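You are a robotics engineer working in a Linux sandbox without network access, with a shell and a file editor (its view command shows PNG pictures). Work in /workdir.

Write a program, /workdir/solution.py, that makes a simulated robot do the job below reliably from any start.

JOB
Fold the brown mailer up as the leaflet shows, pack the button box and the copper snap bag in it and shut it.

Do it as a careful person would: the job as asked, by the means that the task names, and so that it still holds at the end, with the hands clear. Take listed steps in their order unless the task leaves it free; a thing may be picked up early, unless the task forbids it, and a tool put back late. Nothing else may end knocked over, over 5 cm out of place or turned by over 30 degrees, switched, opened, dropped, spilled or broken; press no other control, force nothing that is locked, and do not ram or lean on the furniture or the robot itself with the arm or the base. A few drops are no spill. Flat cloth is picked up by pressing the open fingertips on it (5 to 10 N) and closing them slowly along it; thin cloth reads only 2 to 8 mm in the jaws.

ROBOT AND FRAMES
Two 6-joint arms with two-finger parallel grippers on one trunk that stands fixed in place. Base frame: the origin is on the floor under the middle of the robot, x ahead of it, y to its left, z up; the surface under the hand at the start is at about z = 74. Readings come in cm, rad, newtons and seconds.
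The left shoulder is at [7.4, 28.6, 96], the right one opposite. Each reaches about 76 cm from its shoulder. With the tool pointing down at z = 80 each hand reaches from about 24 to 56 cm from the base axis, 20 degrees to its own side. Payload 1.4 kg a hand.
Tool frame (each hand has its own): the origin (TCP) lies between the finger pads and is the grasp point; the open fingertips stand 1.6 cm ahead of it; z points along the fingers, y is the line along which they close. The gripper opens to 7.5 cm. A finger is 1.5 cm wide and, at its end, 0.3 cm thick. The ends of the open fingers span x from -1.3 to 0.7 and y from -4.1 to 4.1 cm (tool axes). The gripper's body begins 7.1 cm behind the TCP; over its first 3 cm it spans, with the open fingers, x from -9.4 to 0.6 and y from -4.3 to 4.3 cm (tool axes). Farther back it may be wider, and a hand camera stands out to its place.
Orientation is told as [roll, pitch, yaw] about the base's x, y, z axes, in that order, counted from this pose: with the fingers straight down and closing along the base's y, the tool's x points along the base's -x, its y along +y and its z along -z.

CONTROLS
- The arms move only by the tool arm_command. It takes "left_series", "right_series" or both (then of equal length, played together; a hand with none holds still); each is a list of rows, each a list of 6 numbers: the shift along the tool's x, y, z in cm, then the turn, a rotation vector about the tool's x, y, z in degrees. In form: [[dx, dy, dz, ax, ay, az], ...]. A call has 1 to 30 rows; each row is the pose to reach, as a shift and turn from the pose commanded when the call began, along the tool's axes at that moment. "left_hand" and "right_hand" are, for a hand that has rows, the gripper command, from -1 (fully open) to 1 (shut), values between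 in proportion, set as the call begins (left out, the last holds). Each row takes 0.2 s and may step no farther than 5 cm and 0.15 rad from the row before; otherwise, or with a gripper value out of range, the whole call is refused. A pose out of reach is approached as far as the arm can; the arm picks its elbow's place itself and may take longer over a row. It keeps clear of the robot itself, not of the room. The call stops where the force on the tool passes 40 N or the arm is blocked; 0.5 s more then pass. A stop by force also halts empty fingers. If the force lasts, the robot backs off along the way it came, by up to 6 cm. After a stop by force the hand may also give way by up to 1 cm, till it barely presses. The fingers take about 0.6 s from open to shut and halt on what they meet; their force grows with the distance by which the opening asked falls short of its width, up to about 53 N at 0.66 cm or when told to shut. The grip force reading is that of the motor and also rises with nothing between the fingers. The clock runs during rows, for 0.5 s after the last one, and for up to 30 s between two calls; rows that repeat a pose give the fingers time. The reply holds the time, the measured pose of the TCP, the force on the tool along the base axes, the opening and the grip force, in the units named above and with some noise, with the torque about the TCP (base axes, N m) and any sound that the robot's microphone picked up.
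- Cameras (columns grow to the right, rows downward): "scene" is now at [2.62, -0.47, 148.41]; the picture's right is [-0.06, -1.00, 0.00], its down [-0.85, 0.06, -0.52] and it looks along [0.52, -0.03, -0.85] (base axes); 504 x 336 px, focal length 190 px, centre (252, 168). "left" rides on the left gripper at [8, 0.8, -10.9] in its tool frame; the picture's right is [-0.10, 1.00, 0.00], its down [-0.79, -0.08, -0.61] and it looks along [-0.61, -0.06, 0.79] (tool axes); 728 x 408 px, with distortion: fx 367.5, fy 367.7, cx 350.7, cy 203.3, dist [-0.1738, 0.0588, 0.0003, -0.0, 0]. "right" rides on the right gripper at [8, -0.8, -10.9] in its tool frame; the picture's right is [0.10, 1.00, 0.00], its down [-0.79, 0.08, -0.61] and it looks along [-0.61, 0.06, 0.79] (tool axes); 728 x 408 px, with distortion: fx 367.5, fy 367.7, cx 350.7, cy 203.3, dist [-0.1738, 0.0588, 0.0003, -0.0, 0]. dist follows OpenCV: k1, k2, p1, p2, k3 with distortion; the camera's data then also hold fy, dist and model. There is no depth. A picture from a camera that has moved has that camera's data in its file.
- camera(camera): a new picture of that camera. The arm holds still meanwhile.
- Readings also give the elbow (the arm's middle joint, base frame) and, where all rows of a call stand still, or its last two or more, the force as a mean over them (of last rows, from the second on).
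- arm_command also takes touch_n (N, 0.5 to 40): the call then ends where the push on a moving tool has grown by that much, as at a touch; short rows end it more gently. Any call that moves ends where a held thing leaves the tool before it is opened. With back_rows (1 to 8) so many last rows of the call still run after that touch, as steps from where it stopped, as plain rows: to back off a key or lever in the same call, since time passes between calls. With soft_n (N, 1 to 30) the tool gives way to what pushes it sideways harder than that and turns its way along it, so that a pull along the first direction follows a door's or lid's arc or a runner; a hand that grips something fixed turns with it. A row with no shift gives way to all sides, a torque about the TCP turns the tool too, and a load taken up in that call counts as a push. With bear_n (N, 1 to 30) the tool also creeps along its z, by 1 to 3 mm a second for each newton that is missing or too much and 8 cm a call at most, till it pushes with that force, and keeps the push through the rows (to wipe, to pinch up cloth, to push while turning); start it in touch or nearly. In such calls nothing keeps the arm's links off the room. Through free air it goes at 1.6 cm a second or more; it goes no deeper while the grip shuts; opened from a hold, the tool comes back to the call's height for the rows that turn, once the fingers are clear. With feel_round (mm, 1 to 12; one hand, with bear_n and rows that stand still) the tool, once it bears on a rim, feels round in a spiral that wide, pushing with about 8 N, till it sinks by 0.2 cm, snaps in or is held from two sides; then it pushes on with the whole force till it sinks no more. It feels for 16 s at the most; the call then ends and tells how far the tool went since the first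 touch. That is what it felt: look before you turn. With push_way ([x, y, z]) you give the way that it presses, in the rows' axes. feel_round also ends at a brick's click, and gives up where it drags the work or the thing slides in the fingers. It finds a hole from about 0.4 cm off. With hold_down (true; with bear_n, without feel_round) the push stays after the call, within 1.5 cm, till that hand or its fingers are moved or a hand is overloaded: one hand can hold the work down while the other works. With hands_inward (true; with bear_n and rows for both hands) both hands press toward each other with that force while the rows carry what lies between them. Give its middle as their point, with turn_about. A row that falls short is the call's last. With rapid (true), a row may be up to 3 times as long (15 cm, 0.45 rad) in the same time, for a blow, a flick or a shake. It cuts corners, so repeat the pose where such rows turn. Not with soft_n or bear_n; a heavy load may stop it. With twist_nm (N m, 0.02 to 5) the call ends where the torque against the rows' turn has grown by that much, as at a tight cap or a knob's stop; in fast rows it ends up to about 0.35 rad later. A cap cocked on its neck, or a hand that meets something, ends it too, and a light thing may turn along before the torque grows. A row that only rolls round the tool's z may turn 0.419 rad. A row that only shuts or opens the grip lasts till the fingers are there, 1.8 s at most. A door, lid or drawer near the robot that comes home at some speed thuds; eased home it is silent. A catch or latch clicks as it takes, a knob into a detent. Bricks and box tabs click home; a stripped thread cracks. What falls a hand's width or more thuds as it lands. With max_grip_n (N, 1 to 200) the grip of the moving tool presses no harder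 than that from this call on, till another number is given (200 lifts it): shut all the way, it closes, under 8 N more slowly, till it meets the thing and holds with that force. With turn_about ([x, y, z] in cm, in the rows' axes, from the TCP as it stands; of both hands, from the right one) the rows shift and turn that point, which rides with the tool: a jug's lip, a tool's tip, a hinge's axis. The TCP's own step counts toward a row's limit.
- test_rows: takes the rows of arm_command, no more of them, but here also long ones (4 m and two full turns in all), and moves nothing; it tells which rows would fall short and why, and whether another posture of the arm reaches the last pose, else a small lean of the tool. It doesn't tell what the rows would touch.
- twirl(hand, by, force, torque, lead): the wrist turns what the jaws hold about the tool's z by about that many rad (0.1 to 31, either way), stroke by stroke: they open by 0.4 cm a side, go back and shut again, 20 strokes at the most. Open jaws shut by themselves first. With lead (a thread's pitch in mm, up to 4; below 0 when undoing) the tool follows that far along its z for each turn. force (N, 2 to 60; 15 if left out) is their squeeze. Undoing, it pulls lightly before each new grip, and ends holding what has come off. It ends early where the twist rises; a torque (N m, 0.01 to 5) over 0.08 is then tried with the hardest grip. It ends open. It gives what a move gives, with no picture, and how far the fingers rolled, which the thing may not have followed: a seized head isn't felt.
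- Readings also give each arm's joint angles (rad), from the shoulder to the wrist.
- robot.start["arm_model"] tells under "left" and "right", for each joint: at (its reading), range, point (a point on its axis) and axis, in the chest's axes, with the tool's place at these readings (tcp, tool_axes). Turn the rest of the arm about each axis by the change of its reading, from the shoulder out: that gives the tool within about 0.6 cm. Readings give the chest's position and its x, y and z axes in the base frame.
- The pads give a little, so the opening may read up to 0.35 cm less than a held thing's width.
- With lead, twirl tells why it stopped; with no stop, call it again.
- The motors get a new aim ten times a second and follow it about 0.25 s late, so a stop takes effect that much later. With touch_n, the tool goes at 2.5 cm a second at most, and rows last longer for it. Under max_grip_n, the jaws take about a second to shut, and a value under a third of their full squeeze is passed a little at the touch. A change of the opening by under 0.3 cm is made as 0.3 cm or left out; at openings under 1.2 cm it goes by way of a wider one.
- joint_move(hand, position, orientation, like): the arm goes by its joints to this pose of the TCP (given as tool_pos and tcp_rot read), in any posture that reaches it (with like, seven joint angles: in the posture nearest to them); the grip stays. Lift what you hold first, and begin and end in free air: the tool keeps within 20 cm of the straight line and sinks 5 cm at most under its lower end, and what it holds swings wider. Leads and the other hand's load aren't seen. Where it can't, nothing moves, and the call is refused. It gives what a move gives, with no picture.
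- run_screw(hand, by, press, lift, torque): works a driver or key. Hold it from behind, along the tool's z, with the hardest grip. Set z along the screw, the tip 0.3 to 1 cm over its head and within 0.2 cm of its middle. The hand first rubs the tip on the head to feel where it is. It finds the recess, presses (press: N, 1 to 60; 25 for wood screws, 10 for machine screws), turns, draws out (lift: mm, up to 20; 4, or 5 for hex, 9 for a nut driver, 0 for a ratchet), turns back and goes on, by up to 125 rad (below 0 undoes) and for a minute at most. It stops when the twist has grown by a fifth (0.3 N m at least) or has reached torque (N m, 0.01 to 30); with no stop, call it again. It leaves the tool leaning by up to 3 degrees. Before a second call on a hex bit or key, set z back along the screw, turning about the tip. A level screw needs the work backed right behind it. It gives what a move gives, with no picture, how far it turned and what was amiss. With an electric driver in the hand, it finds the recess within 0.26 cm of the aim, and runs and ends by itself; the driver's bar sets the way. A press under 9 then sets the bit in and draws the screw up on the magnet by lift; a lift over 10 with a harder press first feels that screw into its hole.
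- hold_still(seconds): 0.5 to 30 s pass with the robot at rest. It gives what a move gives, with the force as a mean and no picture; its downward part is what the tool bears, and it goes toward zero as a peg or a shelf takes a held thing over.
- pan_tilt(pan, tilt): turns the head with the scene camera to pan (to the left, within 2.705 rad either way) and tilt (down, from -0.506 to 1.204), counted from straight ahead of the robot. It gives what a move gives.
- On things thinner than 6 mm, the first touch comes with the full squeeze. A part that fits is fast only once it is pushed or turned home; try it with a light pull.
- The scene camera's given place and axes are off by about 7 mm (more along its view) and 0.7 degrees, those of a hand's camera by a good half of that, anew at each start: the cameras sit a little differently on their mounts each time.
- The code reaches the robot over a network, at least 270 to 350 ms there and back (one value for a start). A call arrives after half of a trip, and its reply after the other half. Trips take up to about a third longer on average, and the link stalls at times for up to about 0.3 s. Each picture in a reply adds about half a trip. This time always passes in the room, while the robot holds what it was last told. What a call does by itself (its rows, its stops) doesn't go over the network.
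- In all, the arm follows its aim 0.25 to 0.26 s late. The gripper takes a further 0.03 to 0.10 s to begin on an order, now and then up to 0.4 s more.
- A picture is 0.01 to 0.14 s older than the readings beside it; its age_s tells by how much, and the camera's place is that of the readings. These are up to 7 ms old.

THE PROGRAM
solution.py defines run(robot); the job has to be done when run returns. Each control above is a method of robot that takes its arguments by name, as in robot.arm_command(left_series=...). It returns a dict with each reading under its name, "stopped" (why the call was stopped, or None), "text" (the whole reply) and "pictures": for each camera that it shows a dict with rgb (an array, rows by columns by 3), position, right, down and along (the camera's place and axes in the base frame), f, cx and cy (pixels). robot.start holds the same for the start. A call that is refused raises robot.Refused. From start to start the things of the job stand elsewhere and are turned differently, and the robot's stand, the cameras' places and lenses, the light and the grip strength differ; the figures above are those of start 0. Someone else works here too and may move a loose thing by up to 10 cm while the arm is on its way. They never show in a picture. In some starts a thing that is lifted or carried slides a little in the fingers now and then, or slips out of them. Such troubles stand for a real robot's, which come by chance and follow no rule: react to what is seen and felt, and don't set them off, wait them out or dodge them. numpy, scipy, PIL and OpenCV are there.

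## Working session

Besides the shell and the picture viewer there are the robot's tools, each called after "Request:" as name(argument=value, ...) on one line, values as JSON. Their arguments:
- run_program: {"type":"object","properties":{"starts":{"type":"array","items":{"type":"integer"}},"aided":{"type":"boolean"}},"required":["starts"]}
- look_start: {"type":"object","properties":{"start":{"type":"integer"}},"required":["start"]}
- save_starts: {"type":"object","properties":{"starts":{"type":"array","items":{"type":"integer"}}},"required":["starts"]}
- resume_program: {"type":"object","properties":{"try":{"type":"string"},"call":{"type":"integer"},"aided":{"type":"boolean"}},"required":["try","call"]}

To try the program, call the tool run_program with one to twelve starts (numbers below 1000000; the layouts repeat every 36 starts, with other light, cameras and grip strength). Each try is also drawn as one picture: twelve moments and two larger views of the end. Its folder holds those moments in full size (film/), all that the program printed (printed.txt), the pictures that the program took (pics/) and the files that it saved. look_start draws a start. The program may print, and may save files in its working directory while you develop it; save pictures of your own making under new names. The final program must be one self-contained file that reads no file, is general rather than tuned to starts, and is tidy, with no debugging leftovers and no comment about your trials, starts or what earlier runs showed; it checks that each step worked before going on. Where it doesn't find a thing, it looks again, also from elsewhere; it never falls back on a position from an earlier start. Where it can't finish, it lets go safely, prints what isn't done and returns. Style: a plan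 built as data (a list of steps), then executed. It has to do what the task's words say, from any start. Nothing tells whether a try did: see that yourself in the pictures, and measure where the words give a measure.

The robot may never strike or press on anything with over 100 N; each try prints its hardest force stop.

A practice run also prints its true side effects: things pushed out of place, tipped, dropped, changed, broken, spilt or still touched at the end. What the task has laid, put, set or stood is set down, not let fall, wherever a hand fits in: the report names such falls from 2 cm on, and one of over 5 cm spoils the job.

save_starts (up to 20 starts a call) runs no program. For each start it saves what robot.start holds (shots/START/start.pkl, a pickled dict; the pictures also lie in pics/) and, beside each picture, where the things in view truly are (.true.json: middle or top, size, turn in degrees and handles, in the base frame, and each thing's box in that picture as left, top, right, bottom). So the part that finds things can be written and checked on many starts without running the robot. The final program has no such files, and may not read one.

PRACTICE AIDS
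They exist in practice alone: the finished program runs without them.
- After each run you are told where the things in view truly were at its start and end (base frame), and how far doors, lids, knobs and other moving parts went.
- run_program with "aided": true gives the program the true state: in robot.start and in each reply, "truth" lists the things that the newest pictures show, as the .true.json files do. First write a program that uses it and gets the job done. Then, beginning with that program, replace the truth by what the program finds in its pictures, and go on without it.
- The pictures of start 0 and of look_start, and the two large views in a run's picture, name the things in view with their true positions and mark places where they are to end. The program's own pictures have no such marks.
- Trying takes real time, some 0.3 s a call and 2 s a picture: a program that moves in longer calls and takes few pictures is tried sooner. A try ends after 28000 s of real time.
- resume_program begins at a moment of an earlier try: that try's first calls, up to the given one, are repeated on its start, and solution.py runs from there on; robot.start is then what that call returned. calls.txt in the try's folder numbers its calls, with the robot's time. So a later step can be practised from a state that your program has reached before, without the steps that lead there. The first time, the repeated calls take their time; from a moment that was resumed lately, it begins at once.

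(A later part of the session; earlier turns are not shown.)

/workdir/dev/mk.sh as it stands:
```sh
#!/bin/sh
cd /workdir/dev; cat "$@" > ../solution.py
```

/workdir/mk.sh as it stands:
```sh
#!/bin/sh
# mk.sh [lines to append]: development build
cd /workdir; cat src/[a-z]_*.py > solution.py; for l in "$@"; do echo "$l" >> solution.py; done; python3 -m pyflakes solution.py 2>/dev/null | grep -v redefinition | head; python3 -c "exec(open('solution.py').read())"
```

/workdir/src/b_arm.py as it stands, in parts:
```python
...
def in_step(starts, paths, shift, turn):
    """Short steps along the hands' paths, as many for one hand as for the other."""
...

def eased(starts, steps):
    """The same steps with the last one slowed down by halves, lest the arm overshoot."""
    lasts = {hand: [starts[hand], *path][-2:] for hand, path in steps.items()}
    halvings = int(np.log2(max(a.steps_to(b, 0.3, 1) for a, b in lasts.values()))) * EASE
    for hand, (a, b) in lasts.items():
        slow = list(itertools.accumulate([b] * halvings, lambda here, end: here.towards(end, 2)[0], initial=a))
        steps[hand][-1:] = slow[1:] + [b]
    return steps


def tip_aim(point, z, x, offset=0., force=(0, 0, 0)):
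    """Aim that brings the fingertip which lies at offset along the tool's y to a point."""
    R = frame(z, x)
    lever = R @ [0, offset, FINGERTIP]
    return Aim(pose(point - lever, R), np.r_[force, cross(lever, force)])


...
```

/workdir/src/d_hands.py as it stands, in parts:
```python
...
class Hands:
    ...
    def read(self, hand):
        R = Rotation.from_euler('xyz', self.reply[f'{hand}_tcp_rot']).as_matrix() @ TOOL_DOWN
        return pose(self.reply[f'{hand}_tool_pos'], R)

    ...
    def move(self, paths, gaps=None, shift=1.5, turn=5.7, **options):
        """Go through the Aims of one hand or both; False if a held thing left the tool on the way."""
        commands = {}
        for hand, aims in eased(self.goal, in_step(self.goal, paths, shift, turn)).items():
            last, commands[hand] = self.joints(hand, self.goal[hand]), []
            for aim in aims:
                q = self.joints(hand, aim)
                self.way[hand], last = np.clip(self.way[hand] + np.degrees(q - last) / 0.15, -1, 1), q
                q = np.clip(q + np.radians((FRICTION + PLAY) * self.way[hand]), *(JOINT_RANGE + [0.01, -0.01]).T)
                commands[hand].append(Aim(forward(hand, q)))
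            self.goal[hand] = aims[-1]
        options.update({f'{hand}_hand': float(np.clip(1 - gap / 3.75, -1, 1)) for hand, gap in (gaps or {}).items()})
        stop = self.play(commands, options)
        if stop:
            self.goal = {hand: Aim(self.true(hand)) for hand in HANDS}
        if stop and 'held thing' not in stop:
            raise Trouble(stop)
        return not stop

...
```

```bash
cd /workdir; cat src/i_walls.py src/j_pack.py
```

```text
# ------------------------------------------------------------------------------- folding the walls

def across(d, x, pitch=0):
    """Maker of Aims for work on a flap that points along d, with the tool's x along the crease.

    A fingertip (at offset from the tool's middle, outwards) comes to r along d, height w and `along`
    the crease; the tool leans outwards by lean and pushes with force (along d, upwards, along x).
    """
    outwards = np.sign(cross(UP, x) @ d)

    def aim(r, w, lean, offset=0., along=0., force=(0, 0, 0)):
        z = -d * sind(lean) - UP * cosd(lean)
        return tip_aim(d * r + UP * w + x * along, z * cosd(pitch) - x * sind(pitch), x * cosd(pitch) + z * sind(pitch),
                       outwards * offset, np.column_stack([d, UP, x])[:, :len(force)] @ force)
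    return aim


def end_flap(job, way):
    """The hand and the Aim maker for the lid's end (way 1) or the front's (-1) of a sideways blank."""
    sense = np.sign(job.M[0, 0])
    return 'left' if sense * way > 0 else 'right', across(way * Y, -sense * X)


def lift_flap(job, name):
    """Pin the card behind a crease with one finger and lever the flap's edge up with the other."""
    way, hinge, edge, along = {'tuck': (1, TUCK_CREASE, TUCK_EDGE, 2.5), 'front': (-1, HALF_WIDTH, FRONT_EDGE, 3)}[name]
    hand, at = end_flap(job, way)
    reach, height = (edge - hinge) * polar(max(job.folds[name], 0))
    r = hinge + reach - 6.85

    def pinning(lean, gap, on_table=0):
        inner, outer = at(r, CARD, lean, gap / 2, along, (0, -12)), at(r + gap, 0, lean, -gap / 2, along, (0, -on_table))
        return Aim(inner.T, inner.wrench + outer.wrench)

    top = next((lean for lean in range(-42, -20, 3) if reach_margin(hand, job.M @ pinning(lean, 6).T) > 8), -21)
    job.to(hand, at(r, 3 + height, 2.3, 3.75, along), 7.5)
    job.do(hand, [at(r, CARD, 2.3, 3.75, along), pinning(2.3, 7.5, 4)], shift=1)
    job.do(hand, [pinning(2.6, 6.6, 4)] * 9, reach - 0.45, max_grip_n=15)
    job.do(hand, [pinning(top, 6.3)] * 5, turn=8.4)
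    job.do(hand, [at(r, CARD, top, 3.75, along)], 7.5, max_grip_n=200)
    job.do(hand, [at(r, 2, top + 5, 3.75, along), at(r, 7, 0, 3.75, along)], shift=2.5)


def swing(at, radii, angles, moment, lean=55, along=0.):
    """Aims that push the front or back wall round its crease with this moment (N cm)."""
    return [at(*[HALF_WIDTH, 0.15] + r * polar(k) + 0.25 * polar(k - 90), lean, 0, along, moment / r * polar(k + 90))
            for r, k in np.broadcast(radii, angles)]


def raise_front_and_back(job):
    """Fold the front and back walls far over, so that they spring back to upright."""
    (one, front), (two, back) = end_flap(job, -1), end_flap(job, 1)
    folds, over = job.folds, [105, 120, 135]
    front_down = lambda force: front(*[HALF_WIDTH, 0.15] + 4.6 * polar(143), 62, 0, 2.3, force)
    back_down = lambda force: back(*[HALF_WIDTH, 0.15] + 5.1 * polar(143), 62, 0, 0, force)
    r, lean = (2.5, 55) if folds['back'] < 25 else (1, 0)
    job.to(two, back(r + 3.7 * sind(lean), 6.5, lean), 0)
    job.do(two, [back(r, 1.3, lean), back(r, 0.44, lean), back(r, 0.44, lean, force=(0, -12))], shift=1.2)
    job.to(one, front(14, 7, 55, 0, 2.3), 0)
    job.do(one, [front(12.5, 0.6, 55, 0, 2.3), front(9.9, 0.6, 55, 0, 2.3)], shift=1.2)
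    job.do(one, swing(front, 4.8, range(15, 91, 15), 13, along=2.3) + swing(front, 4.8, over, 15, along=2.3))
    job.do(one, [front(*[HALF_WIDTH, 0.15] + 4.6 * polar(138), 62, 0, 2.3, (-6, -12))])
    if folds['back'] < 25:
        job.do(two, [back(r, 0.5, lean), back(5, 4, 55), back(29, 7, 55), back(28, 0.6, 55), back(24.4, 0.6, 55)], shift=2.5)
        job.do(two, swing(back, [19.2, 19, 18.7, 18.4], [12, 24, 36, 48], 12)
               + swing(back, [18.2, 18, 17.7, 17.4, 17.2], [62, 76, 88, 100, 110], 14))
        job.hands.wait(4)
        job.do(two, swing(back, [17.5, 18, 19, 21, 22], [100, 85, 70, 58, 45], 0) + [back(22, 5, 58)], shift=3)
    else:
        job.do(two, [back(r, 0.5, lean), back(r, 9, lean)], shift=2.5)
        job.to(two, back(22, 5, 58), 0)
    job.do(two, swing(back, 5.3, [25], 0, 58) + swing(back, 5.3, range(40, 101, 15), 14)
           + swing(back, 5.3, [112, 125, 138], 16) + [back_down((-7, -14))])
    job.hands.wait(8)
    job.both({one: [front_down((-9, -20))], two: [back_down((-9, -20))]})
    job.hands.wait(8)
    job.both({one: [front_down((-2, -3))], two: [back_down((-2, -3))]})
    returning = [137, 120, 105, 90, 75]
    job.both({one: swing(front, 4.8, returning, 0, along=2.3) + [front(14, 9, 55)],
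              two: swing(back, 5.3, returning, 0) + [back(14, 9, 55)]})


def from_side(hand, lean):
    """The tool's z and x for a hand that leans to its own side of the facing box, camera outwards."""
    return np.array([-SIDE[hand] * sind(lean), 0, -cosd(lean)]), SIDE[hand] * X


def grip_panel(job, hand, aim, push, opening, approach):
    """Take a standing panel between the fingers and push it down."""
    job.to(hand, aim.back(approach), opening)
    job.do(hand, [aim], shift=2)
    job.do(hand, [aim] * 3, 0, max_grip_n=200)
    job.do(hand, [push])


def release_panel(job, hand, aim):
    job.do(hand, [aim])
    job.do(hand, [aim] * 2, 2.4)
    job.do(hand, [aim.back(9)], shift=2.5)


def on_front_wall(hand, push=0., fold=90.):
    return tip_aim([4 * SIDE[hand], -HALF_WIDTH - 4.8 * cosd(fold), 4.5], *from_side(hand, 45), 0, -push * UP)


def hold_front_wall(job, hand):
    job.to(hand, on_front_wall(hand, 0, job.folds['front']).back(7), 2.6)
    job.do(hand, [on_front_wall(hand, 0, job.folds['front']), on_front_wall(hand)])
    job.do(hand, [on_front_wall(hand)] * 3, 0, max_grip_n=200)
    job.do(hand, [on_front_wall(hand, 10)])


def fold_ears(job, hand):
    """Swing both ears of one side far in, while the other hand holds the box."""
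    side = across(SIDE[hand] * X, -Y, 22)
    hold_front_wall(job, OTHER[hand])
    for wall, way in (('front', 1), ('back', -1)):
        crease = [EAR_CREASE, HALF_WIDTH + 2.4 * cosd((job.folds['back'] if way < 0 else 90) - 6)]

        def at(k, moment=0., radius=3.7, w=2.4):
            r, v = crease + radius * polar(-k) + (0.3 + 0.65 * abs(cosd(k))) * polar(90 - k)
            return side(r, w, 50, 0, way * v, moment / radius * np.array([-sind(k), 0, -way * cosd(k)]))

        if job.folds[f'{hand} {wall} ear'] < EAR_IN:
            job.to(hand, at(-18, 0, 6.5, 7), 0)
            job.do(hand, [at(-18, 0, 6), at(-18)], shift=2)
            job.do(hand, [at(k, 4) for k in np.linspace(0, 147, 10)])
            job.hands.wait(5)
            job.do(hand, [at(k) for k in np.linspace(147, 75, 5)] + [side(15, 5, 50, 0, way * 2)], shift=2)
    release_panel(job, OTHER[hand], on_front_wall(OTHER[hand]))


def crease_side(job, hand):
    """Tip the box to get a finger under a side wall, stand the wall up and bend its inner part level."""
    side, holder, hinge = across(SIDE[hand] * X, -Y, 22), OTHER[hand], np.array([HALF_LENGTH, 0.15])
    tipped = about(SIDE[holder] * HALF_LENGTH * X, SIDE[holder] * Y, 5) @ on_front_wall(holder)

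    def at(wall, inner, moment=8., radius=2.6):
        arm = radius * polar(wall + inner)
        point = 6.1 * polar(wall) + 0.67 * polar(wall + 0.8 * inner) + arm + 0.45 * polar(wall + inner - 90)
        lever = point if wall < 90 else arm
        return side(*hinge + point, 55, 0, 1, moment * lever[::-1] * [-1, 1] / (lever @ lever))

    hold_front_wall(job, holder)
    job.to(hand, side(25, 7, 55, 0, 1), 0)
    job.do(holder, [tipped])
    job.do(hand, [side(23.5, 0.8, 55, 0, 1), side(20.3, 0.8, 55, 0, 1)], shift=1.2)
    job.do(holder, [on_front_wall(holder, 10)])
    job.do(hand, [at(wall, 15, 8, np.interp(wall, [24, 72], [4.5, 2.6])) for wall in range(0, 86, 12)]
           + [at(91, inner) for inner in (15, 35, 55, 75, 92)])
    job.hands.wait(3)
    job.do(hand, [at(90, 80, 0), at(75, 70, 0), at(60, 60, 0), at(45, 40, 0), side(21, 12, 55, 0, 1)], shift=2.5)
    release_panel(job, holder, on_front_wall(holder))


def roll_side(job, hand):
    """Stand a side wall up with one finger and pinch its inner part down with the other until it clicks."""
    side, start = across(SIDE[hand] * X, -Y, 31), job.folds[f'{hand} outer']

    def behind(wall, lean, radius=4.8, push=0., back=0.):
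        point = [HALF_LENGTH, 0.15] + radius * polar(wall) + 0.2 * polar(wall - 90) + back * polar(90 - lean)
        return side(*point, lean, -2.5, 0.8, push * polar(wall + 90))

    def astride(lean, gap, depth):
        return side(*[9, 6.3] - depth * polar(90 - lean), lean, -gap / 2, 0.8)

    hold_front_wall(job, OTHER[hand])
    job.to(hand, behind(start - 8, 126 - start, back=6), 5)
    job.do(hand, [behind(start - 8, 126 - start)] + [behind(wall, 118 - wall, push=2) for wall in np.linspace(start, 91, 5)])
    job.do(hand, [behind(91, 0, 4.6, 1), astride(-16, 5, 1.8)])
    for gap, depth in ((3.8, 2.6), (2.8, 3)):
        job.do(hand, [astride(-16, gap, depth)] * 2, gap)
    job.do(hand, [astride(-16, 1.9, 3)] * 4, 0, max_grip_n=25)
    for lean in (0, -20):
        job.do(hand, [astride(lean, 1 - 3 * sind(lean), 3)])
    job.do(hand, [astride(-8, 1.5, 3)] * 2, 3, max_grip_n=200)
    job.do(hand, [astride(-8, 1.5, -5)], shift=2.5)
    release_panel(job, OTHER[hand], on_front_wall(OTHER[hand]))


# ------------------------------------------------------------------------------------------ packing

PACKING_PITCH = 33      # the gripper's body then keeps off the open lid, and its camera off the front wall


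def busy_ground(job):
    """Points on the table that the mailer is yet to sweep over, or that the hands come down on."""
    goal, upright = sideways(job), {'front': 90, 'back': 90}
    points = [mailer_points(M, job.folds)[::7] for M in glide(job.M, goal, BLANK_MIDDLE)]
    points += [mailer_points(M, upright)[::7] for M in glide(goal, FACING, 0 * UP)]
    points += [apply(goal, grid(range(-7, 8), range(-22, 37), [0])), apply(FACING, grid(range(-32, 33), range(-6, 3), [0]))]
    return cKDTree(np.vstack(points)[:, :2])


def grasp_at(T, heading, pitch):
    """Aim for the jaws round a thing that lies at T; heading counts from its long side."""
    R = rot(UP, heading) @ rot(Y, -pitch)
    return T @ tip_on(0.15 * UP, R @ -UP, R @ -X)


def grasp_room(job, item, aim):
    """How well a grasp can be reached, and how clear of the table and the room it keeps; good above 0."""
    margin = min(reach_margin(item.hand, aim.back(d).T) for d in (0, 7)) - 4
    if margin < 0:
        return margin
    body = np.vstack(arm_parts(item.hand, aim.T, 7.5)[2:])
    near = job.room.obstacles[np.abs(job.room.obstacles - aim.T[:3, 3]).max(1) < 30]
    return min(margin / 4, body[:, 2].min() - TABLE - 1, cKDTree(body).query(near)[0].min(initial=9) - 1.5)


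def packing_grasp(job, item, T):
    """The better of the two grasps by which a thing can go straight into the box, and its room."""
    return max((grasp_room(job, item, grasp_at(T, heading, PACKING_PITCH)), heading, PACKING_PITCH) for heading in (0, 180))


def any_grasp(job, item):
    options = itertools.product((0, 180), (0, -10, 10, -20, 20), (PACKING_PITCH, 15, 0, 40, 45))
    return max((min(grasp_room(job, item, grasp_at(item.T, end + skew, pitch)), 1.5) - abs(skew) / 20
                - abs(pitch - PACKING_PITCH) / 100, end + skew, pitch) for end, skew, pitch in options)


def lies_ready(job, item):
    return item.T is not None and packing_grasp(job, item, item.T)[0] > -0.5


def lies_clear(job, item):
    return item.moved or item.T is not None and busy_ground(job).query(item.points(item.T)[:, :2])[0].min() > 1.5


def overhead(job, item):
    """The steepest view of a thing that its hand can get."""
    headings = [yaw_of(frame(UP, item.T[:3, 3] - arm_base(item.hand))) + turn for turn in (0, -40, 40, -80, 80)]
    aims = [pose(item.T[:3, 3], rot(UP, heading)) @ sighting(item.hand, UP, 0, pitch, 0, 24)
            for pitch in (0, 10, 20, 30) for heading in headings]
    return max(aims, key=lambda aim: min(reach_margin(item.hand, aim.T), 4))


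def pick_up(job, item, choose):
    """Look from above and once more from just behind, then take the thing across its width; gives the grasp."""
    hand, hands = item.hand, job.hands
    for _ in range(4):
        job.fly({hand: overhead(job, item)}, {hand: 7.5})
        item.T, score = item.seek(job.eyes.take(hand), item.T[:3, 3], 5, 6)
        if score < item.likeness - 0.1:
            job.find(item)
            continue
        room, heading, pitch = choose()
        if room < -3:
            raise Trouble(f'the {item.name} is out of reach')
        grasp = grasp_at(item.T, heading, pitch)
        job.fly({hand: grasp.back(7)})
        T, score = item.seek(job.eyes.take(hand), item.T[:3, 3], 3, 6)
        if score > item.likeness - 0.2 and np.linalg.norm((T - item.T)[:3, 3]) < 1.8:
            break
    else:
        raise Trouble(f'the {item.name} was not made out from near')
    hands.move({hand: [grasp.back(4), grasp]}, shift=1.2)
    hands.move({hand: [grasp] * 6}, {hand: 0}, max_grip_n=18)
    if not item.gaps[0] < hands.gap(hand) < item.gaps[1]:
        raise Trouble(f'the {item.name} is not in the jaws')
    item.in_hand = inverse(grasp.T) @ item.T @ pose(0 * UP, rot(UP, heading - 180 * round(heading / 180)))
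    job.load = item
    return grasp


def carry(job, item, path, **options):
    """Move a held thing through Aims in the base frame."""
    if not job.hands.move({item.hand: path}, **options) or job.hands.gap(item.hand) < item.gaps[0]:
        job.load, item.T = None, None
        raise Trouble(f'the {item.name} slipped out')


def set_down(job, item, aim, opening):
    hand, hands = item.hand, job.hands
    carry(job, item, [Aim(aim.T, np.r_[-UP, 0, 0, 0])], shift=0.8)
    job.load, item.T = None, aim.T @ item.in_hand
    hands.move({hand: [aim] * 3}, {hand: opening}, max_grip_n=200)


def move_aside(job, item):
    """Put a thing on the nearest free spot, pointing at the arm so that it is easy to take again."""
    if item.T is None:
        return job.find(item)
    busy, base = busy_ground(job), arm_base(item.hand)
    spots = grid(range(26, 62, 2), -SIDE[item.hand] * np.arange(14, 52, 2), [TABLE])

    def worth(spot):
        T = on_table(*spot[:2], yaw_of(frame(UP, spot - base)))
        points = item.points(T)
        clear = min(busy.query(points[:, :2])[0].min() - 3, job.room.margin(points).min() - 4, 0)
        return 30 * (clear + min(0, packing_grasp(job, item, T)[0] - 1)) - np.linalg.norm(spot - item.T[:3, 3]), yaw_of(T)

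    spot = max(spots, key=worth)
    grasp = pick_up(job, item, lambda: any_grasp(job, item))
    place = grasp_at(on_table(*spot[:2], worth(spot)[1]), 0, np.degrees(np.arccos(-grasp.T[2, 2])))
    carry(job, item, [grasp.up(1.2), place.up(1.2)], shift=2)
    set_down(job, item, place, 7.5)
    job.hands.move({item.hand: [place.back(7)]}, shift=2)
    item.moved = True


def pack(job, item):
    """Lower a thing along the back wall onto its own half of the bottom."""
    hand = item.hand

    def inside_box(height, back=0., raised=0.):
        tilt = rot(Y, -3 * SIDE[hand]) @ rot(X, raised) @ rot(UP, 90)
        return job.M @ grasp_at(pose([item.berth, 0.45 - back, CARD + 0.2 + height], tilt), 0, PACKING_PITCH)

    grasp = pick_up(job, item, lambda: packing_grasp(job, item, item.T))
    carry(job, item, [grasp.up(2.5)])
    carry(job, item, job.route(hand, inside_box(9, 1.5, 6), item.gaps[1], job.obstacles(item)), shift=3, turn=6)
    carry(job, item, [inside_box(7, 0.1, 6), inside_box(4, 0, 4), inside_box(1)], shift=1)
    set_down(job, item, inside_box(0), item.gaps[1] + 0.5)
    job.hands.move({hand: [inside_box(3), inside_box(7, 1.5, 6), inside_box(10, 3, 6)]}, shift=1.2)
    item.T = None
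    job.fly({hand: LOOKOUT[hand]})
    item.packed = item.seek(job.eyes.take('scene'), job.M[:3, 3], (3, 6), 3, CARD)[1] > item.likeness - 0.25
```

```bash
cd /workdir; cat src/k_lid.py src/l_plan.py src/z_dev.py
```

```text
# --------------------------------------------------------------------------------- shutting the lid

def pushing(hand, lean, pitch):
    """The tool's z and x for a hand that leans to its own side and points ahead, camera to the robot."""
    z = from_side(hand, lean)[0]
    return z * cosd(pitch) + Y * sind(pitch), z * sind(pitch) - Y * cosd(pitch)


def upwards(k):
    """Direction that leans from the vertical towards the front wall by k."""
    return np.array([0, -sind(k), cosd(k)])


def on_lid(hand, push=0.):
    return tip_aim([6.3 * SIDE[hand], 5.25, 10], *from_side(hand, 70), 0, -push * UP)


def push_wing(job, hand):
    s = SIDE[hand]

    def at(k, moment=0., radius=4.1, w=11.8):
        along, normal = np.array([s * cosd(k), -sind(k), 0]), np.array([-s * sind(k), -cosd(k), 0])
        point = [s * WING_CREASE, 5.25, w] + radius * along - (0.3 + 0.6 * abs(cosd(k))) * normal
        return tip_aim(point, *pushing(hand, 72, np.interp(k, [0, 150], [8, 42])), 0, moment / radius * normal)

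    job.to(hand, at(-20, 0, 8, 15), 0)
    job.do(hand, [at(-20, 0, 7), at(-20)], shift=2)
    job.do(hand, [at(k, 7) for k in np.linspace(0, 158, 12)])
    job.hands.wait(5)
    job.do(hand, [at(k) for k in np.linspace(143, 80, 6)] + [at(40, 0, 8)], shift=2.5)


def push_tuck(job, hand):
    def at(k, moment=0., radius=4.3, u=3., higher=0.):
        point = LID_HINGE + [SIDE[hand] * u, 0, LID_DEPTH + higher] + radius * upwards(k)
        return tip_aim(point - (0.45 + 0.3 * abs(cosd(k))) * upwards(k + 90),
                       *pushing(hand, 62, np.interp(k, [0, 130], [8, 44])), 0, moment / radius * upwards(k + 90))

    job.to(hand, at(-10, u=12, higher=6), 0)
    job.do(hand, [at(-10, higher=4), at(-10)], shift=2)
    job.do(hand, [at(k, 13.5) for k in np.linspace(10, 103, 8)])
    job.hands.wait(5)
    job.do(hand, [at(80, 6), at(60), at(45), at(45, u=12, higher=3)], shift=2.5)


def fold_right_wing_and_tuck(job):
    """The left hand holds the lid while the right one folds."""
    grip_panel(job, 'left', on_lid('left'), on_lid('left', 5), 3, 10)
    if job.folds['right wing'] < WING_IN:
        push_wing(job, 'right')
    if job.folds['tuck'] < TUCK_BENT:
        push_tuck(job, 'right')
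    release_panel(job, 'left', on_lid('left'))


def fold_left_wing(job):
    """The right hand holds the tuck flap while the left one folds."""
    crease = LID_HINGE + LID_DEPTH * UP
    aim = about(LID_HINGE, X, job.folds['lid']) @ about(crease, X, job.folds['tuck']) @ tip_aim(
        crease + [4.3, 0, 2.9], *from_side('right', 60))
    upright = about(LID_HINGE, X, -job.folds['lid']) @ aim
    push = Aim(upright.T, np.r_[-3 * UP, cross(crease + 4.3 * X - upright.T[:3, 3], -3 * UP)])
    grip_panel(job, 'right', aim, push, 3.5, 9)
    push_wing(job, 'left')
    release_panel(job, 'right', upright)


def shut_lid(job):
    """Ride the lid down with the fingers astride its end, the front one keeping the tuck flap bent."""
    hand, hinge = 'right', LID_HINGE + 2 * X

    def finger(point, lean, offset, force):
        z = -upwards(lean) * cosd(28) - X * sind(28)
        return tip_aim(point, z, X, offset * np.sign(frame(z, X)[1, 1]), force)

    def on_tuck(lid, tuck, lean, gap, force=(0, 0, 0), radius=3.7):
        point = hinge + LID_DEPTH * upwards(lid) + radius * upwards(lid + tuck) + 0.2 * upwards(lid + tuck - 90)
        return finger(point, lean, -gap / 2, force)

    def on_top(lid, lean, force=0., off=0.2):
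        point = hinge + (LID_DEPTH - 2.8) * upwards(lid) + off * upwards(lid - 90)
        return finger(point, lean, 1.95, force * upwards(lid + 90))

    def riding(lid):
        weight = 15.5 / (LID_DEPTH * sind(lid) + 3.6 * sind(lid + 112))
        return on_tuck(lid, 112, np.interp(lid, [8, 30, 70], [-3, 2, 34]), 3.9, (0, 0.3, -weight), 3.6)

    start = on_tuck(job.folds['lid'], max(job.folds['tuck'], 60), 10, 4.6)
    job.to(hand, pose([0, 0.5, 4]) @ Aim(start.T), 4.6)
    job.do(hand, [start], shift=2)
    job.do(hand, [on_tuck(6, tuck, np.interp(tuck, [60, 110], [10, 0]), 4.6,
                          np.interp(tuck, [60, 100], [0.55, 3.65]) * upwards(tuck + 96)) for tuck in range(70, 111, 10)])
    bending = 3.9 * upwards(210)
    job.do(hand, [on_tuck(8, 112, -3, 3.9, bending + (1.31 - bending @ upwards(98)) * upwards(98), 3.6)] * 2, 3.9)
    job.do(hand, [riding(lid) for lid in (15, 22, 30, 38, 46, 55, 62, 66, 70)])
    job.do(hand, [on_top(72, 15, 2), on_top(74, 5, 2), on_top(80, 5, 3), on_top(85, 5, 3), on_top(90, 5, 8)])
    job.hands.wait(8)
    job.do(hand, [on_top(90, 5, 0, 6)], shift=2)


def press_lid(job):
    at = lambda w, force=0.: tip_on(np.array([0, -3, 6.4 + w]), *from_side('right', 20), -force * UP)
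    job.to('right', at(5), 0)
    job.do('right', [at(0.5), at(0, 10)])
    job.hands.wait(4)
    job.do('right', [at(0), at(5)])
    job.pressed = True


# ----------------------------------------------------------------------------------------- the plan

LIFTED, UPRIGHT, EAR_IN, SIDE_BENT, WING_IN, TUCK_BENT = 13, 80, 70, 30, 78, 45
TRIES = 4

Step = namedtuple('Step', 'what act done changes')


def make_plan(job):
    """Stages of steps.  In a stage the first step not done is taken, until the last one is done."""
    def past(least, *names):
        return lambda: all(job.folds[name] > least for name in names)

    def either(*tests):
        return lambda: any(test() for test in tests)

    def step(what, act, done, changes=None, *arguments):
        return Step(what, lambda: act(job, *arguments), done, changes)

    def for_item(what, act, done, item):
        return step(what.format(item.name), act, lambda: done(job, item), None, item)

    facing = step('turn the box to face the robot', turn_box, lambda: lies_at(job, FACING, 3, 8), {}, FACING)
    plan = [[*(for_item('move the {} out of the way', move_aside, lies_clear, item) for item in job.items),
             step('lay the blank sideways', lay_sideways, lambda: lies_at(job, sideways(job), 3.5, 12), {})],
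            [step('lay the blank sideways', lay_sideways, lambda: lies_at(job, sideways(job), 4.5, 15), {}),
             step('lift the tuck flap', lift_flap, either(past(LIFTED, 'tuck'), past(25, 'back')), {'tuck': (0, 45)}, 'tuck'),
             step('lift the front wall', lift_flap, past(LIFTED, 'front'), {'front': (0, 45)}, 'front'),
             step('fold the front and back walls up', raise_front_and_back, past(UPRIGHT, 'front', 'back'),
                  {'front': (0, 110), 'back': (0, 110), 'lid': (-5, 30), 'tuck': (0, 60)})]]
    for hand in HANDS:
        ears = f'{hand} front ear', f'{hand} back ear'
        plan.append([facing, step(f'fold the {hand} ears in', fold_ears, past(EAR_IN, *ears), dict.fromkeys(ears, (0, 120)), hand)])
    for hand in HANDS[::-1]:
        wall = f'{hand} outer', f'{hand} top', f'{hand} inner'
        plan.append([facing, step(f'fold the {hand} wall up', crease_side, past(SIDE_BENT, wall[0]), dict.fromkeys(wall, (0, 100)), hand),
                     step(f'roll the {hand} wall in', roll_side, past(80, *wall), dict.fromkeys(wall, (0, 100)), hand)])
    for item in job.items:
        plan.append([facing, for_item('lay the {} ready', move_aside, lies_ready, item),
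                     for_item('pack the {}', pack, lambda job, item: item.packed, item)._replace(changes={})])
    lid = {'lid': (-5, 95), 'tuck': (0, 100)}
    plan.append([facing,
                 step('fold the right wing and the tuck flap', fold_right_wing_and_tuck,
                      lambda: past(WING_IN, 'right wing')() and past(TUCK_BENT, 'tuck')(), {**lid, 'right wing': (0, 120)}),
                 step('fold the left wing', fold_left_wing, past(WING_IN, 'left wing'), {**lid, 'left wing': (0, 120)}),
                 step('shut the lid', shut_lid, past(75, 'lid'), lid)])
    plan.append([step('press the lid home', press_lid, lambda: job.pressed and job.folds['lid'] > 85, lid)])
    return plan


def take_step(job, step):
    print(step.what)
    try:
        step.act()
    except Trouble as trouble:
        print(f'  {trouble}')
        job.let_go()
    if step.changes is not None:
        job.look(step.changes)


def run_stage(job, stage):
    tries = dict.fromkeys((step.what for step in stage), 0)
    while not stage[-1].done():
        step = next(step for step in stage if not step.done())
        tries[step.what] += 1
        if tries[step.what] > TRIES:
            raise Trouble(f'could not {step.what}')
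        take_step(job, step)


def run(robot):
    job = Job(robot)
    plan = make_plan(job)
    try:
        job.survey()
        while plan:
            run_stage(job, plan[0])
            plan.pop(0)
    except Trouble as trouble:
        print(f'Stopped: {trouble}.  Not done: {"; ".join(stage[-1].what for stage in plan)}.')
        job.let_go()
    else:
        print('The mailer is folded, packed and shut.')


# ================================================================================== development hook
import pickle, time, os, traceback
USE_TRUTH = 'always'
EASE = 1
D = dict(truth={}, G=np.eye(4), n=0, calls=0, old={}, stage=0, job=None, tag='survey')
TN = {'front': 'front wall', 'back': 'back wall', 'lid': 'lid', 'tuck': 'tuck flap'}
for _h in HANDS:
    for _k, _v in {'outer': 'outer wall', 'top': 'wall top', 'inner': 'inner wall', 'back ear': 'back ear', 'front ear': 'front ear', 'wing': 'lid wing'}.items():
        TN[f'{_h} {_k}'] = f'{_h} {_v}'
SHORT = {k: ''.join(w[0].upper() if w in HANDS else w[:2] for w in k.split()) for k in TN}
f1 = lambda v: ','.join(f'{x:.1f}' for x in np.ravel(v))
def log(*a):
    with open('log.txt', 'a') as f: print(*a, file=f)
def true_state():
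    T = D['truth']
    if 'brown mailer' not in T: return None, None
    t = T['brown mailer']
    return D['G'] @ on_table(*t['centre'][:2], t['yaw']), {k: T['brown mailer ' + v]['now'] for k, v in TN.items() if 'brown mailer ' + v in T}
def true_item(item):
    t = D['truth'].get(item.name)
    return t and D['G'] @ pose(t['centre'], rot(UP, t.get('yaw', 909) + 90 * ('bag' in item.name)))
_call = Hands.call
def call(self, control, **a):
    r = _call(self, control, **a); D['calls'] += 1; D['last'] = r
    for t in r.get('truth') or []: D['truth'][t['name']] = t
    M, F = true_state()
    if control != 'camera':
        s = ''
        if M is not None:
            now = {SHORT[k]: round(v) for k, v in F.items()}; now['M'] = f1([*M[:2, 3], round(yaw_of(M))])
            for it in D['job'].items:
                T = true_item(it)
                if T is not None: now[it.name.split()[-1]] = f1([*T[:3, 3], round(yaw_of(T))])
            s = ' '.join(f'{k}={v}' for k, v in now.items() if v != D['old'].get(k, 0)); D['old'] = now
        tips = ' '.join(f"{h[0]}{len(a[h + '_series'])} {f1(apply(inverse(D['job'].M) @ self.true(h), [0, 0, 1.6]))} e{f1(D['job'].M[:3, :3].T @ (apply(self.true(h), [0, 0, 1.6]) - apply(self.goal[h].T, [0, 0, 1.6])))} g{self.gap(h):.1f} F{np.linalg.norm(self.reply[h + '_wrist_force']):.0f}" for h in HANDS if h + '_series' in a)
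        log(D['calls'], f"{self.reply['t']:.0f}", tips or control, '|', s, (r.get('stopped') or '')[:60], *re.findall(r'row[\d, ]* \(row.*?short by [\d.]+ cm|click|thud', r['text']))
    return r
Hands.call = call
_take = Eyes.take
def take(self, camera):
    view = _take(self, camera); H = self.hands; D['n'] += 1
    pickle.dump(dict(pic=D['last']['pictures'][camera], cam=camera, tag=D['tag'], way=dict(H.way), read={h: H.read(h) for h in HANDS}, gap={h: H.gap(h) for h in HANDS},
                     truth=dict(D['truth']), G=D['G'], state=self.state.copy(), spread=self.spread.copy(), hues=dict(self.hues), mounts=self.mounts, changes=D.get('changes'),
                     items={i.name: i.T for i in D['job'].items}), open(f"p{D['n']:03d}_{camera}.pkl", 'wb'))
    return view
Eyes.take = take
_track = getattr(Eyes, 'track', None)
def track(self, views, changes):
    M, F = true_state()
    if USE_TRUTH != 'always': _track(self, views, changes)
    if M is None: return
    est = dict(zip(NAMES[1:], self.state[FOLDS])); off = inverse(M) @ on_table(*self.state[STAND])
    wrong = {SHORT[k]: round(est[k] - v) for k, v in F.items() if abs(est[k] - v) > 4}
    D['seen'] = f"off {f1([*off[:2, 3], yaw_of(off)])} {wrong or ''}"
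    if USE_TRUTH == 'always':
        D['seen'] = f"moved {f1(-np.array([*off[:2, 3], yaw_of(off)]))}"
        self.state[STAND] = *M[:2, 3], yaw_of(M); self.state[FOLDS] = [F.get(k, est[k]) for k in NAMES[1:]]
Eyes.track = track
_look = Job.look
def look(self, changes):
    D['changes'] = changes; _look(self, changes); D['changes'] = None
Job.look = look
_seek = Item.seek
def seek(self, view, *a):
    T, score = _seek(self, view, *a); true = true_item(self)
    if T is not None: log('   seek', self.name, view.camera, f'{score:.2f}', f1(T[:2, 3]), round(yaw_of(T)), '' if true is None else f'off {f1((T - true)[:2, 3])} {wrap(yaw_of(T) - yaw_of(true)):.0f}')
    return T, score
Item.seek = seek
key = lambda r: f"/workdir/dev/states/{r['t']:.2f}_{f1(r['left_tool_pos'])}_{f1(r['right_tool_pos'])}.pkl"
def save(job):
    job.hands.wait(0.5); H, E = job.hands, job.eyes; plain = lambda o: {k: v for k, v in vars(o).items() if k not in ('robot', 'reply', 'goal', 'hands', 'sheet', 'looks')}
    try: pickle.dump(dict(H=plain(H), goal={h: vars(a) for h, a in H.goal.items()}, E=plain(E), room=plain(job.room), items=[plain(i) for i in job.items], pressed=job.pressed,
                     D={k: D[k] for k in ('truth', 'G', 'calls', 'stage', 'n')}), open(key(H.reply), 'wb'))
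    except OSError as e: log(e)
_init = Job.__init__
def init(self, robot):
    D['job'] = self
    if robot.start['t'] > 0: robot.start['pictures'] = {h: dict(position=[0, 0, 0], along=[0, 0, 1], right=[1, 0, 0]) for h in HANDS}
    _init(self, robot)
Job.__init__ = init
_survey = Job.survey
def survey(job):
    start = job.hands.robot.start
    if start['t'] > 0:
        S = pickle.load(open(max(__import__('glob').glob(f"/workdir/dev/states/{start['t']:.2f}_*"), key=os.path.getmtime), 'rb')); vars(job.hands).update(S['H']); vars(job.eyes).update(S['E']); D.update(S['D']); D['skip'] = D['stage']; D['stage'] = 0
        job.hands.goal = {h: Aim(**a) for h, a in S['goal'].items()}; job.pressed = S['pressed']
        job.room = Room.__new__(Room); vars(job.room).update(S['room']); job.room.sheet = Sheet([50, 0], np.array([35, 75]), 1)
        for i, s in zip(job.items, S['items']): vars(i).update(s)
        return
    _survey(job); M, F = true_state()
    if M is not None: D['G'] = job.M @ inverse(M)
    save(job); print(f"[{D['calls']}] edge {job.room.edge:.0f} far {job.room.far:.0f} M {f1(job.eyes.state[STAND])} G {f1([*(job.M - M)[:2, 3], yaw_of(D['G'])]) if M is not None else ''}")
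Job.survey = survey
_run_stage = run_stage
def run_stage(job, stage):
    if D['stage'] >= STOP_STAGE: raise SystemExit
    if D['stage'] >= D.get('skip', 0): _run_stage(job, stage)
    D['stage'] += 1
_take_step = take_step
def take_step(job, step):
    log('#', step.what); D['tag'] = step.what; D['seen'] = ''; t0 = time.process_time()
    import io
    out = io.StringIO()
    try:
        with contextlib.redirect_stdout(out): _take_step(job, step)
    finally:
        F = true_state()[1] or job.folds; trouble = ' '.join(out.getvalue().split('\n')[1:]).strip()
        line = f"{step.what.replace('the ', '')[:22]}: {' '.join(f'{F.get(k, -99):.0f}' for k in step.changes or {})} {D['seen']} {trouble}"
    save(job); line = f"[{D['calls']}] {line}"; log('>', line, f'cpu {time.process_time() - t0:.1f}'); D.setdefault('lines', []).append(line)
    with open('steps.txt', 'a') as f: print(line, file=f)
_run = run
def run(robot):
    try: _run(robot)
    except SystemExit: pass
    except Exception: print(traceback.format_exc()[-500:])
    print('last:', *D.get('lines', [''])[-1:], f"t={D['job'].hands.reply['t']:.0f}")
STOP_STAGE = 99
```

```bash
cd /workdir; python3 - <<'E'
import re
p='src/b_arm.py'; s=open(p).read()
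a=s.index('def eased'); b=s.index('def tip_aim'); s=s[:a]+s[b:]; open(p,'w').write(s)
p='src/d_hands.py'; s=open(p).read()
s=s.replace('eased(self.goal, in_step(self.goal, paths, shift, turn))','in_step(self.goal, paths, shift, turn)'); open(p,'w').write(s)
p='src/z_dev.py'; s=open(p).read(); s=s.replace('EASE = 1\n',''); open(p,'w').write(s)
p='src/l_plan.py'; s=open(p).read(); s=s.replace('TRIES = 4','TRIES = 6'); open(p,'w').write(s)
E
./mk.sh; nproc; free -g | head -2; cat runs/077_start7/steps.txt
```

```text
2
               total        used        free      shared  buff/cache   available
Mem:               3           0           3           0           0           3
[31] move button box out of:   
[42] lay blank sideways:  moved -0.4,-0.3,2.9 
[53] lift tuck flap: 16 moved -0.0,-0.0,0.0 
[64] lift front wall: 13 moved -0.0,-0.1,0.0 
[85] fold front and back wa: 89 87 -0 15 moved -0.1,0.5,0.0 
[97] turn box to face robot:  moved -0.2,-0.4,-0.4 
[109] turn box to face robot:  moved -0.1,0.0,-0.1 
[131] fold left ears in: 84 78 moved 0.1,0.2,-1.0 
[153] fold right ears in: 85 83 moved 0.1,0.2,0.0 
[172] fold right wall up: 49 48 2 moved 0.2,-0.3,0.0 
[194] roll right wall in: 90 90 89 moved -0.0,-0.0,0.0 
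[213] fold left wall up: 48 52 2 moved -0.1,-0.1,0.0 
[235] roll left wall in: 90 90 89 moved -0.0,0.1,-1.0 
[249] pack button box:  moved -0.0,-0.0,-0.0 the button box is not in the jaws
[263] pack button box:  moved -0.0,-0.0,-0.0 the button box is out of reach
[274] lay button box ready:   
[293] pack button box:  moved 0.8,0.3,4.0 
[307] pack copper snap bag:  moved -0.0,-0.0,-0.0 the copper snap bag is not in the jaws
[321] pack copper snap bag:  moved -0.0,-0.0,-0.0 the copper snap bag is not in the jaws
[335] pack copper snap bag:  moved -0.0,-0.0,-0.0 the copper snap bag is not in the jaws
[349] pack copper snap bag:  moved -0.0,-0.0,-0.0 the copper snap bag is not in the jaws
```

Request:
resume_program(try="077_start7", call=293, aided=true)

```text
start 7: the program ran to its end; ended at 786 s after 81 calls; force stops 0; side effects: none; picture: runs/088_start7/film.png
truly, at the start (base frame, cm): brown mailer middle [39.3, 2.5, 74.1], turned -97.0 degrees; button box middle [40.6, -31.0, 74.9], turned -57.0 degrees; brown mailer inside top [39.7, 2.4, 74.3], turned -97.0 degrees; copper snap bag middle [45.5, 36.6, 74.9], turned 73.0 degrees; brown mailer right front ear middle [30.0, -7.2, 74.1], turned to -0.0 degrees (shut 90.0, open 0.0); brown mailer front wall middle [31.2, 3.5, 74.1], turned to 0.0 degrees (shut 90.0, open 0.0); brown mailer right outer wall middle [37.9, -9.3, 74.1], turned to -0.0 degrees (shut 90.0, open 0.0); brown mailer left front ear middle [32.7, 14.2, 74.1], turned to -0.0 degrees (shut 90.0, open 0.0); brown mailer right wall top middle [37.4, -12.7, 74.1], turned to -0.0 degrees (shut 90.0, open 0.0); brown mailer right inner wall middle [37.0, -16.0, 74.1], turned to -0.0 degrees (shut 90.0, open 0.0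); brown mailer left outer wall middle [40.8, 14.3, 74.1], turned to -0.0 degrees (shut 90.0, open 0.0); brown mailer left wall top middle [41.3, 17.7, 74.1], turned to -0.0 degrees (shut 90.0, open 0.0); brown mailer left inner wall middle [41.7, 20.9, 74.1], turned to -0.0 degrees (shut 90.0, open 0.0); brown mailer right back ear middle [46.0, -9.2, 74.1], turned to 0.0 degrees (shut 90.0, open 0.0); brown mailer left back ear middle [48.7, 12.1, 74.1], turned to 0.0 degrees (shut 90.0, open 0.0); brown mailer back wall middle [47.5, 1.5, 74.1], turned to -0.0 degrees (shut 90.0, open 0.0)
truly, at the end (base frame, cm): brown mailer right wall top middle [41.0, -10.6, 80.3], turned to 89.5 degrees (shut 90.0, open 0.0); brown mailer left wall top middle [41.4, 6.4, 80.3], turned to 89.6 degrees (shut 90.0, open 0.0); brown mailer right outer wall middle [41.0, -10.9, 77.2], turned to 89.5 degrees (shut 90.0, open 0.0); brown mailer right lid wing middle [41.1, -9.6, 77.8], turned to 94.6 degrees (shut 90.0, open 0.0); brown mailer right inner wall middle [41.0, -10.2, 77.3], turned to 89.8 degrees (shut 90.0, open 0.0); brown mailer left outer wall middle [41.4, 6.8, 77.2], turned to 89.5 degrees (shut 90.0, open 0.0); brown mailer left lid wing middle [41.5, 5.6, 77.8], turned to 89.6 degrees (shut 90.0, open 0.0); brown mailer left inner wall middle [41.4, 6.0, 77.3], turned to 89.7 degrees (shut 90.0, open 0.0); brown mailer lid middle [41.2, -2.1, 80.0], turned to 91.4 degrees (shut 90.0, open 0.0); brown mailer front wall middle [36.0, -2.0, 77.2], turned to 89.2 degrees (shut 90.0, open 0.0); brown mailer tuck flap middle [36.3, -2.0, 77.1], turned to 88.1 degrees (shut 90.0, open 0.0); brown mailer back wall middle [46.3, -2.2, 77.2], turned to 91.2 degrees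 (shut 90.0, open 0.0); knurled mast rod middle [31.5, -56.0, 81.0], turned -90.0 degrees; teal thread cone middle [41.5, -54.2, 79.6], turned 120.0 degrees
truly, parts that move: brown mailer right front ear turns from 90 (shut) to 0 (open) degrees: -0 at the start, -0 to -0 on the way, -0 at the end; brown mailer front wall turns from 90 (shut) to 0 (open) degrees: 0 at the start, 0 to 90.3 on the way, 89.2 at the end; brown mailer right outer wall turns from 90 (shut) to 0 (open) degrees: -0 at the start, -0 to 89.6 on the way, 89.5 at the end; brown mailer left front ear turns from 90 (shut) to 0 (open) degrees: -0 at the start, -0 to -0 on the way, -0 at the end; brown mailer right wall top turns from 90 (shut) to 0 (open) degrees: -0 at the start, -0 to 90 on the way, 89.5 at the end; brown mailer right inner wall turns from 90 (shut) to 0 (open) degrees: -0 at the start, -0 to 89.8 on the way, 89.8 at the end; brown mailer left outer wall turns from 90 (shut) to 0 (open) degrees: -0 at the start, -0 to 89.6 on the way, 89.5 at the end; brown mailer left wall top turns from 90 (shut) to 0 (open) degrees: -0 at the start, -0 to 89.9 on the way, 89.6 at the end
The mailer is folded, packed and shut.
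last: [374] press lid home: 91 88 moved 0.1,-0.1,1.0  t=786
```

View /workdir/runs/088_start7/film.png

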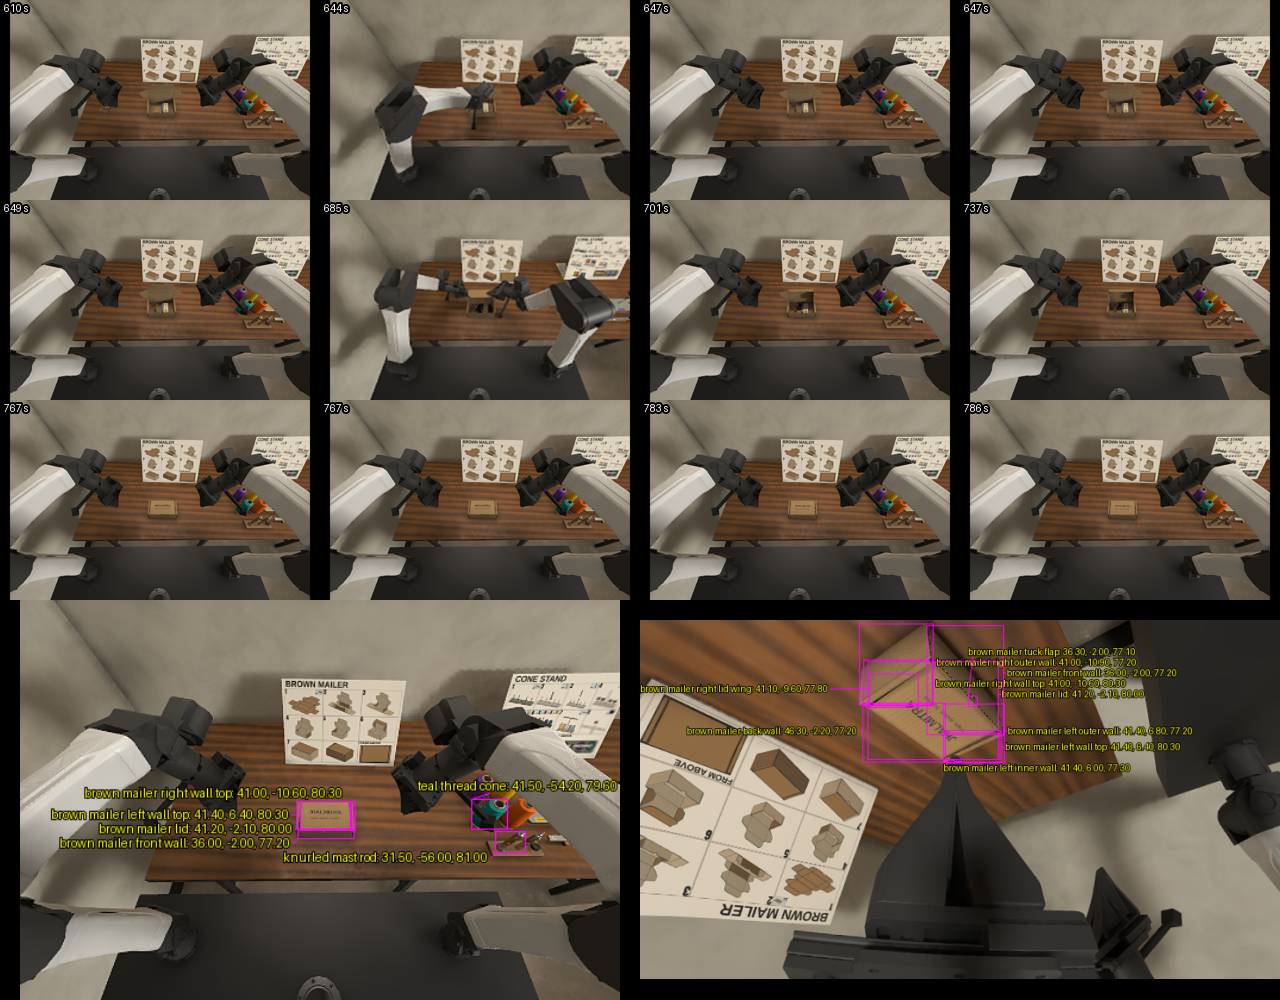

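```bash
cd /workdir; cat runs/088_start7/steps.txt; ls runs/088_start7; cat dev/v8.py dev/off.py dev/pk.py
```

```text
[312] pack copper snap bag:  moved -0.0,-0.0,-0.0 
[334] fold right wing and tu: -0 51 95 moved -0.0,-0.3,-2.0 
[351] fold left wing: -0 51 90 moved -0.0,-0.0,0.0 
[365] shut lid: 87 92 moved 0.7,-1.2,-2.0 
[374] press lid home: 91 88 moved 0.1,-0.1,1.0 
calls.txt
film
film.png
log.txt
p069_left.pkl
p070_left.pkl
p071_scene.pkl
p072_scene.pkl
p073_left.pkl
p074_right.pkl
p075_scene.pkl
p076_left.pkl
p077_right.pkl
p078_scene.pkl
p079_left.pkl
p080_right.pkl
p081_scene.pkl
p082_left.pkl
p083_right.pkl
p084_scene.pkl
p085_left.pkl
p086_right.pkl
pics
printed.txt
solution.py
steps.txt
exec(open('/workdir/dev/off.py').read())
def load(f):
    d=pickle.load(open(f,'rb')); H=Replay.__new__(Replay); H.d=d; H.way=d['way']; H.command=dict(d['read']); H.errors={h:d['state'][ERRORS[h]] for h in HANDS}
    E=Eyes.__new__(Eyes); E.hands,E.state,E.spread,E.hues,E.mounts=H,d['state'].copy(),d['spread'].copy(),dict(d['hues']),d['mounts']
    return d,E,E.take(d['cam'])
def ortho(d,v,S): return np.stack(v.lay(S,*np.moveaxis(d['pic']['rgb'].astype(np.float32),2,0)),-1).astype(np.uint8)
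import pickle,glob,time,sys,os
exec(''.join(open(f).read() for f in sorted(glob.glob('/workdir/src/[a-y]_*.py'))))
np.set_printoptions(precision=2,suppress=True,linewidth=200)
def overlay(view,rgb,frames,reach=None,k=1):
    im=cv2.resize(rgb,None,fx=k,fy=k,interpolation=cv2.INTER_CUBIC); fr=cv2.resize(view.free,None,fx=k,fy=k)<.5; im[fr]=im[fr]//2+np.array([0,0,60],np.uint8)
    own,P,uv,n,on=view.edges(frames); pt=lambda q:tuple((((q+.5)*k-.5)*16).round().astype(int))
    for q,o in zip(uv,on): cv2.circle(im,pt(q),14,(255,0,255) if o else (0,0,255),-1,cv2.LINE_AA,4)
    if reach:
        for q in view.match(frames,reach)[2]: cv2.circle(im,pt(q),10,(0,255,0),-1,cv2.LINE_AA,4)
    return im if view.camera=='scene' else im[::-1,::-1]
def sheet(ims,cols,out='v/a.png',k=1):
    h=max(i.shape[0] for i in ims); w=max(i.shape[1] for i in ims); W=np.zeros((h*((len(ims)+cols-1)//cols),w*cols,3),np.uint8)
    for i,im in enumerate(ims): W[i//cols*h:i//cols*h+im.shape[0],i%cols*w:i%cols*w+im.shape[1]]=im
    cv2.imwrite('/workdir/'+out,cv2.resize(W,None,fx=k,fy=k,interpolation=cv2.INTER_AREA)[...,::-1])
class Replay(Hands):
    def __init__(s,start):
        class R: pass
        r=R(); r.start=start; s.d=None; super().__init__(r)
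    def load(s,f):
        s.d=pickle.load(open(f,'rb')); s.way=s.d['way']; s.command=dict(s.d['read']); return s.d
    def read(s,h): return s.d['read'][h] if s.d else super().read(h)
    def gap(s,h): return s.d['gap'][h]
    def call(s,c,**k): return dict(pictures={s.d['cam']:s.d['pic']})
# pk.py run [from to] : montage of the pictures saved by the hook
exec(open('/workdir/dev/off.py').read())
r=glob.glob('/workdir/runs/'+sys.argv[1]+'*')[0]; fs=sorted(glob.glob(r+'/p*.pkl')); fs=eval('fs['+sys.argv[2]+']') if len(sys.argv)>2 else fs
ims=[]
for f in fs:
    d=pickle.load(open(f,'rb')); im=d['pic']['rgb']
    im=cv2.resize(im[30:234,70:434],None,fx=2,fy=2,interpolation=cv2.INTER_CUBIC) if d['cam']=='scene' else im[::-1,::-1].copy()
    cv2.putText(im,os.path.basename(f)[:-4],(5,20),0,.7,(0,255,0),2); ims.append(im)
sheet(ims,3 if len(ims)>4 else 2,k=.7 if len(ims)>4 else 1)
```

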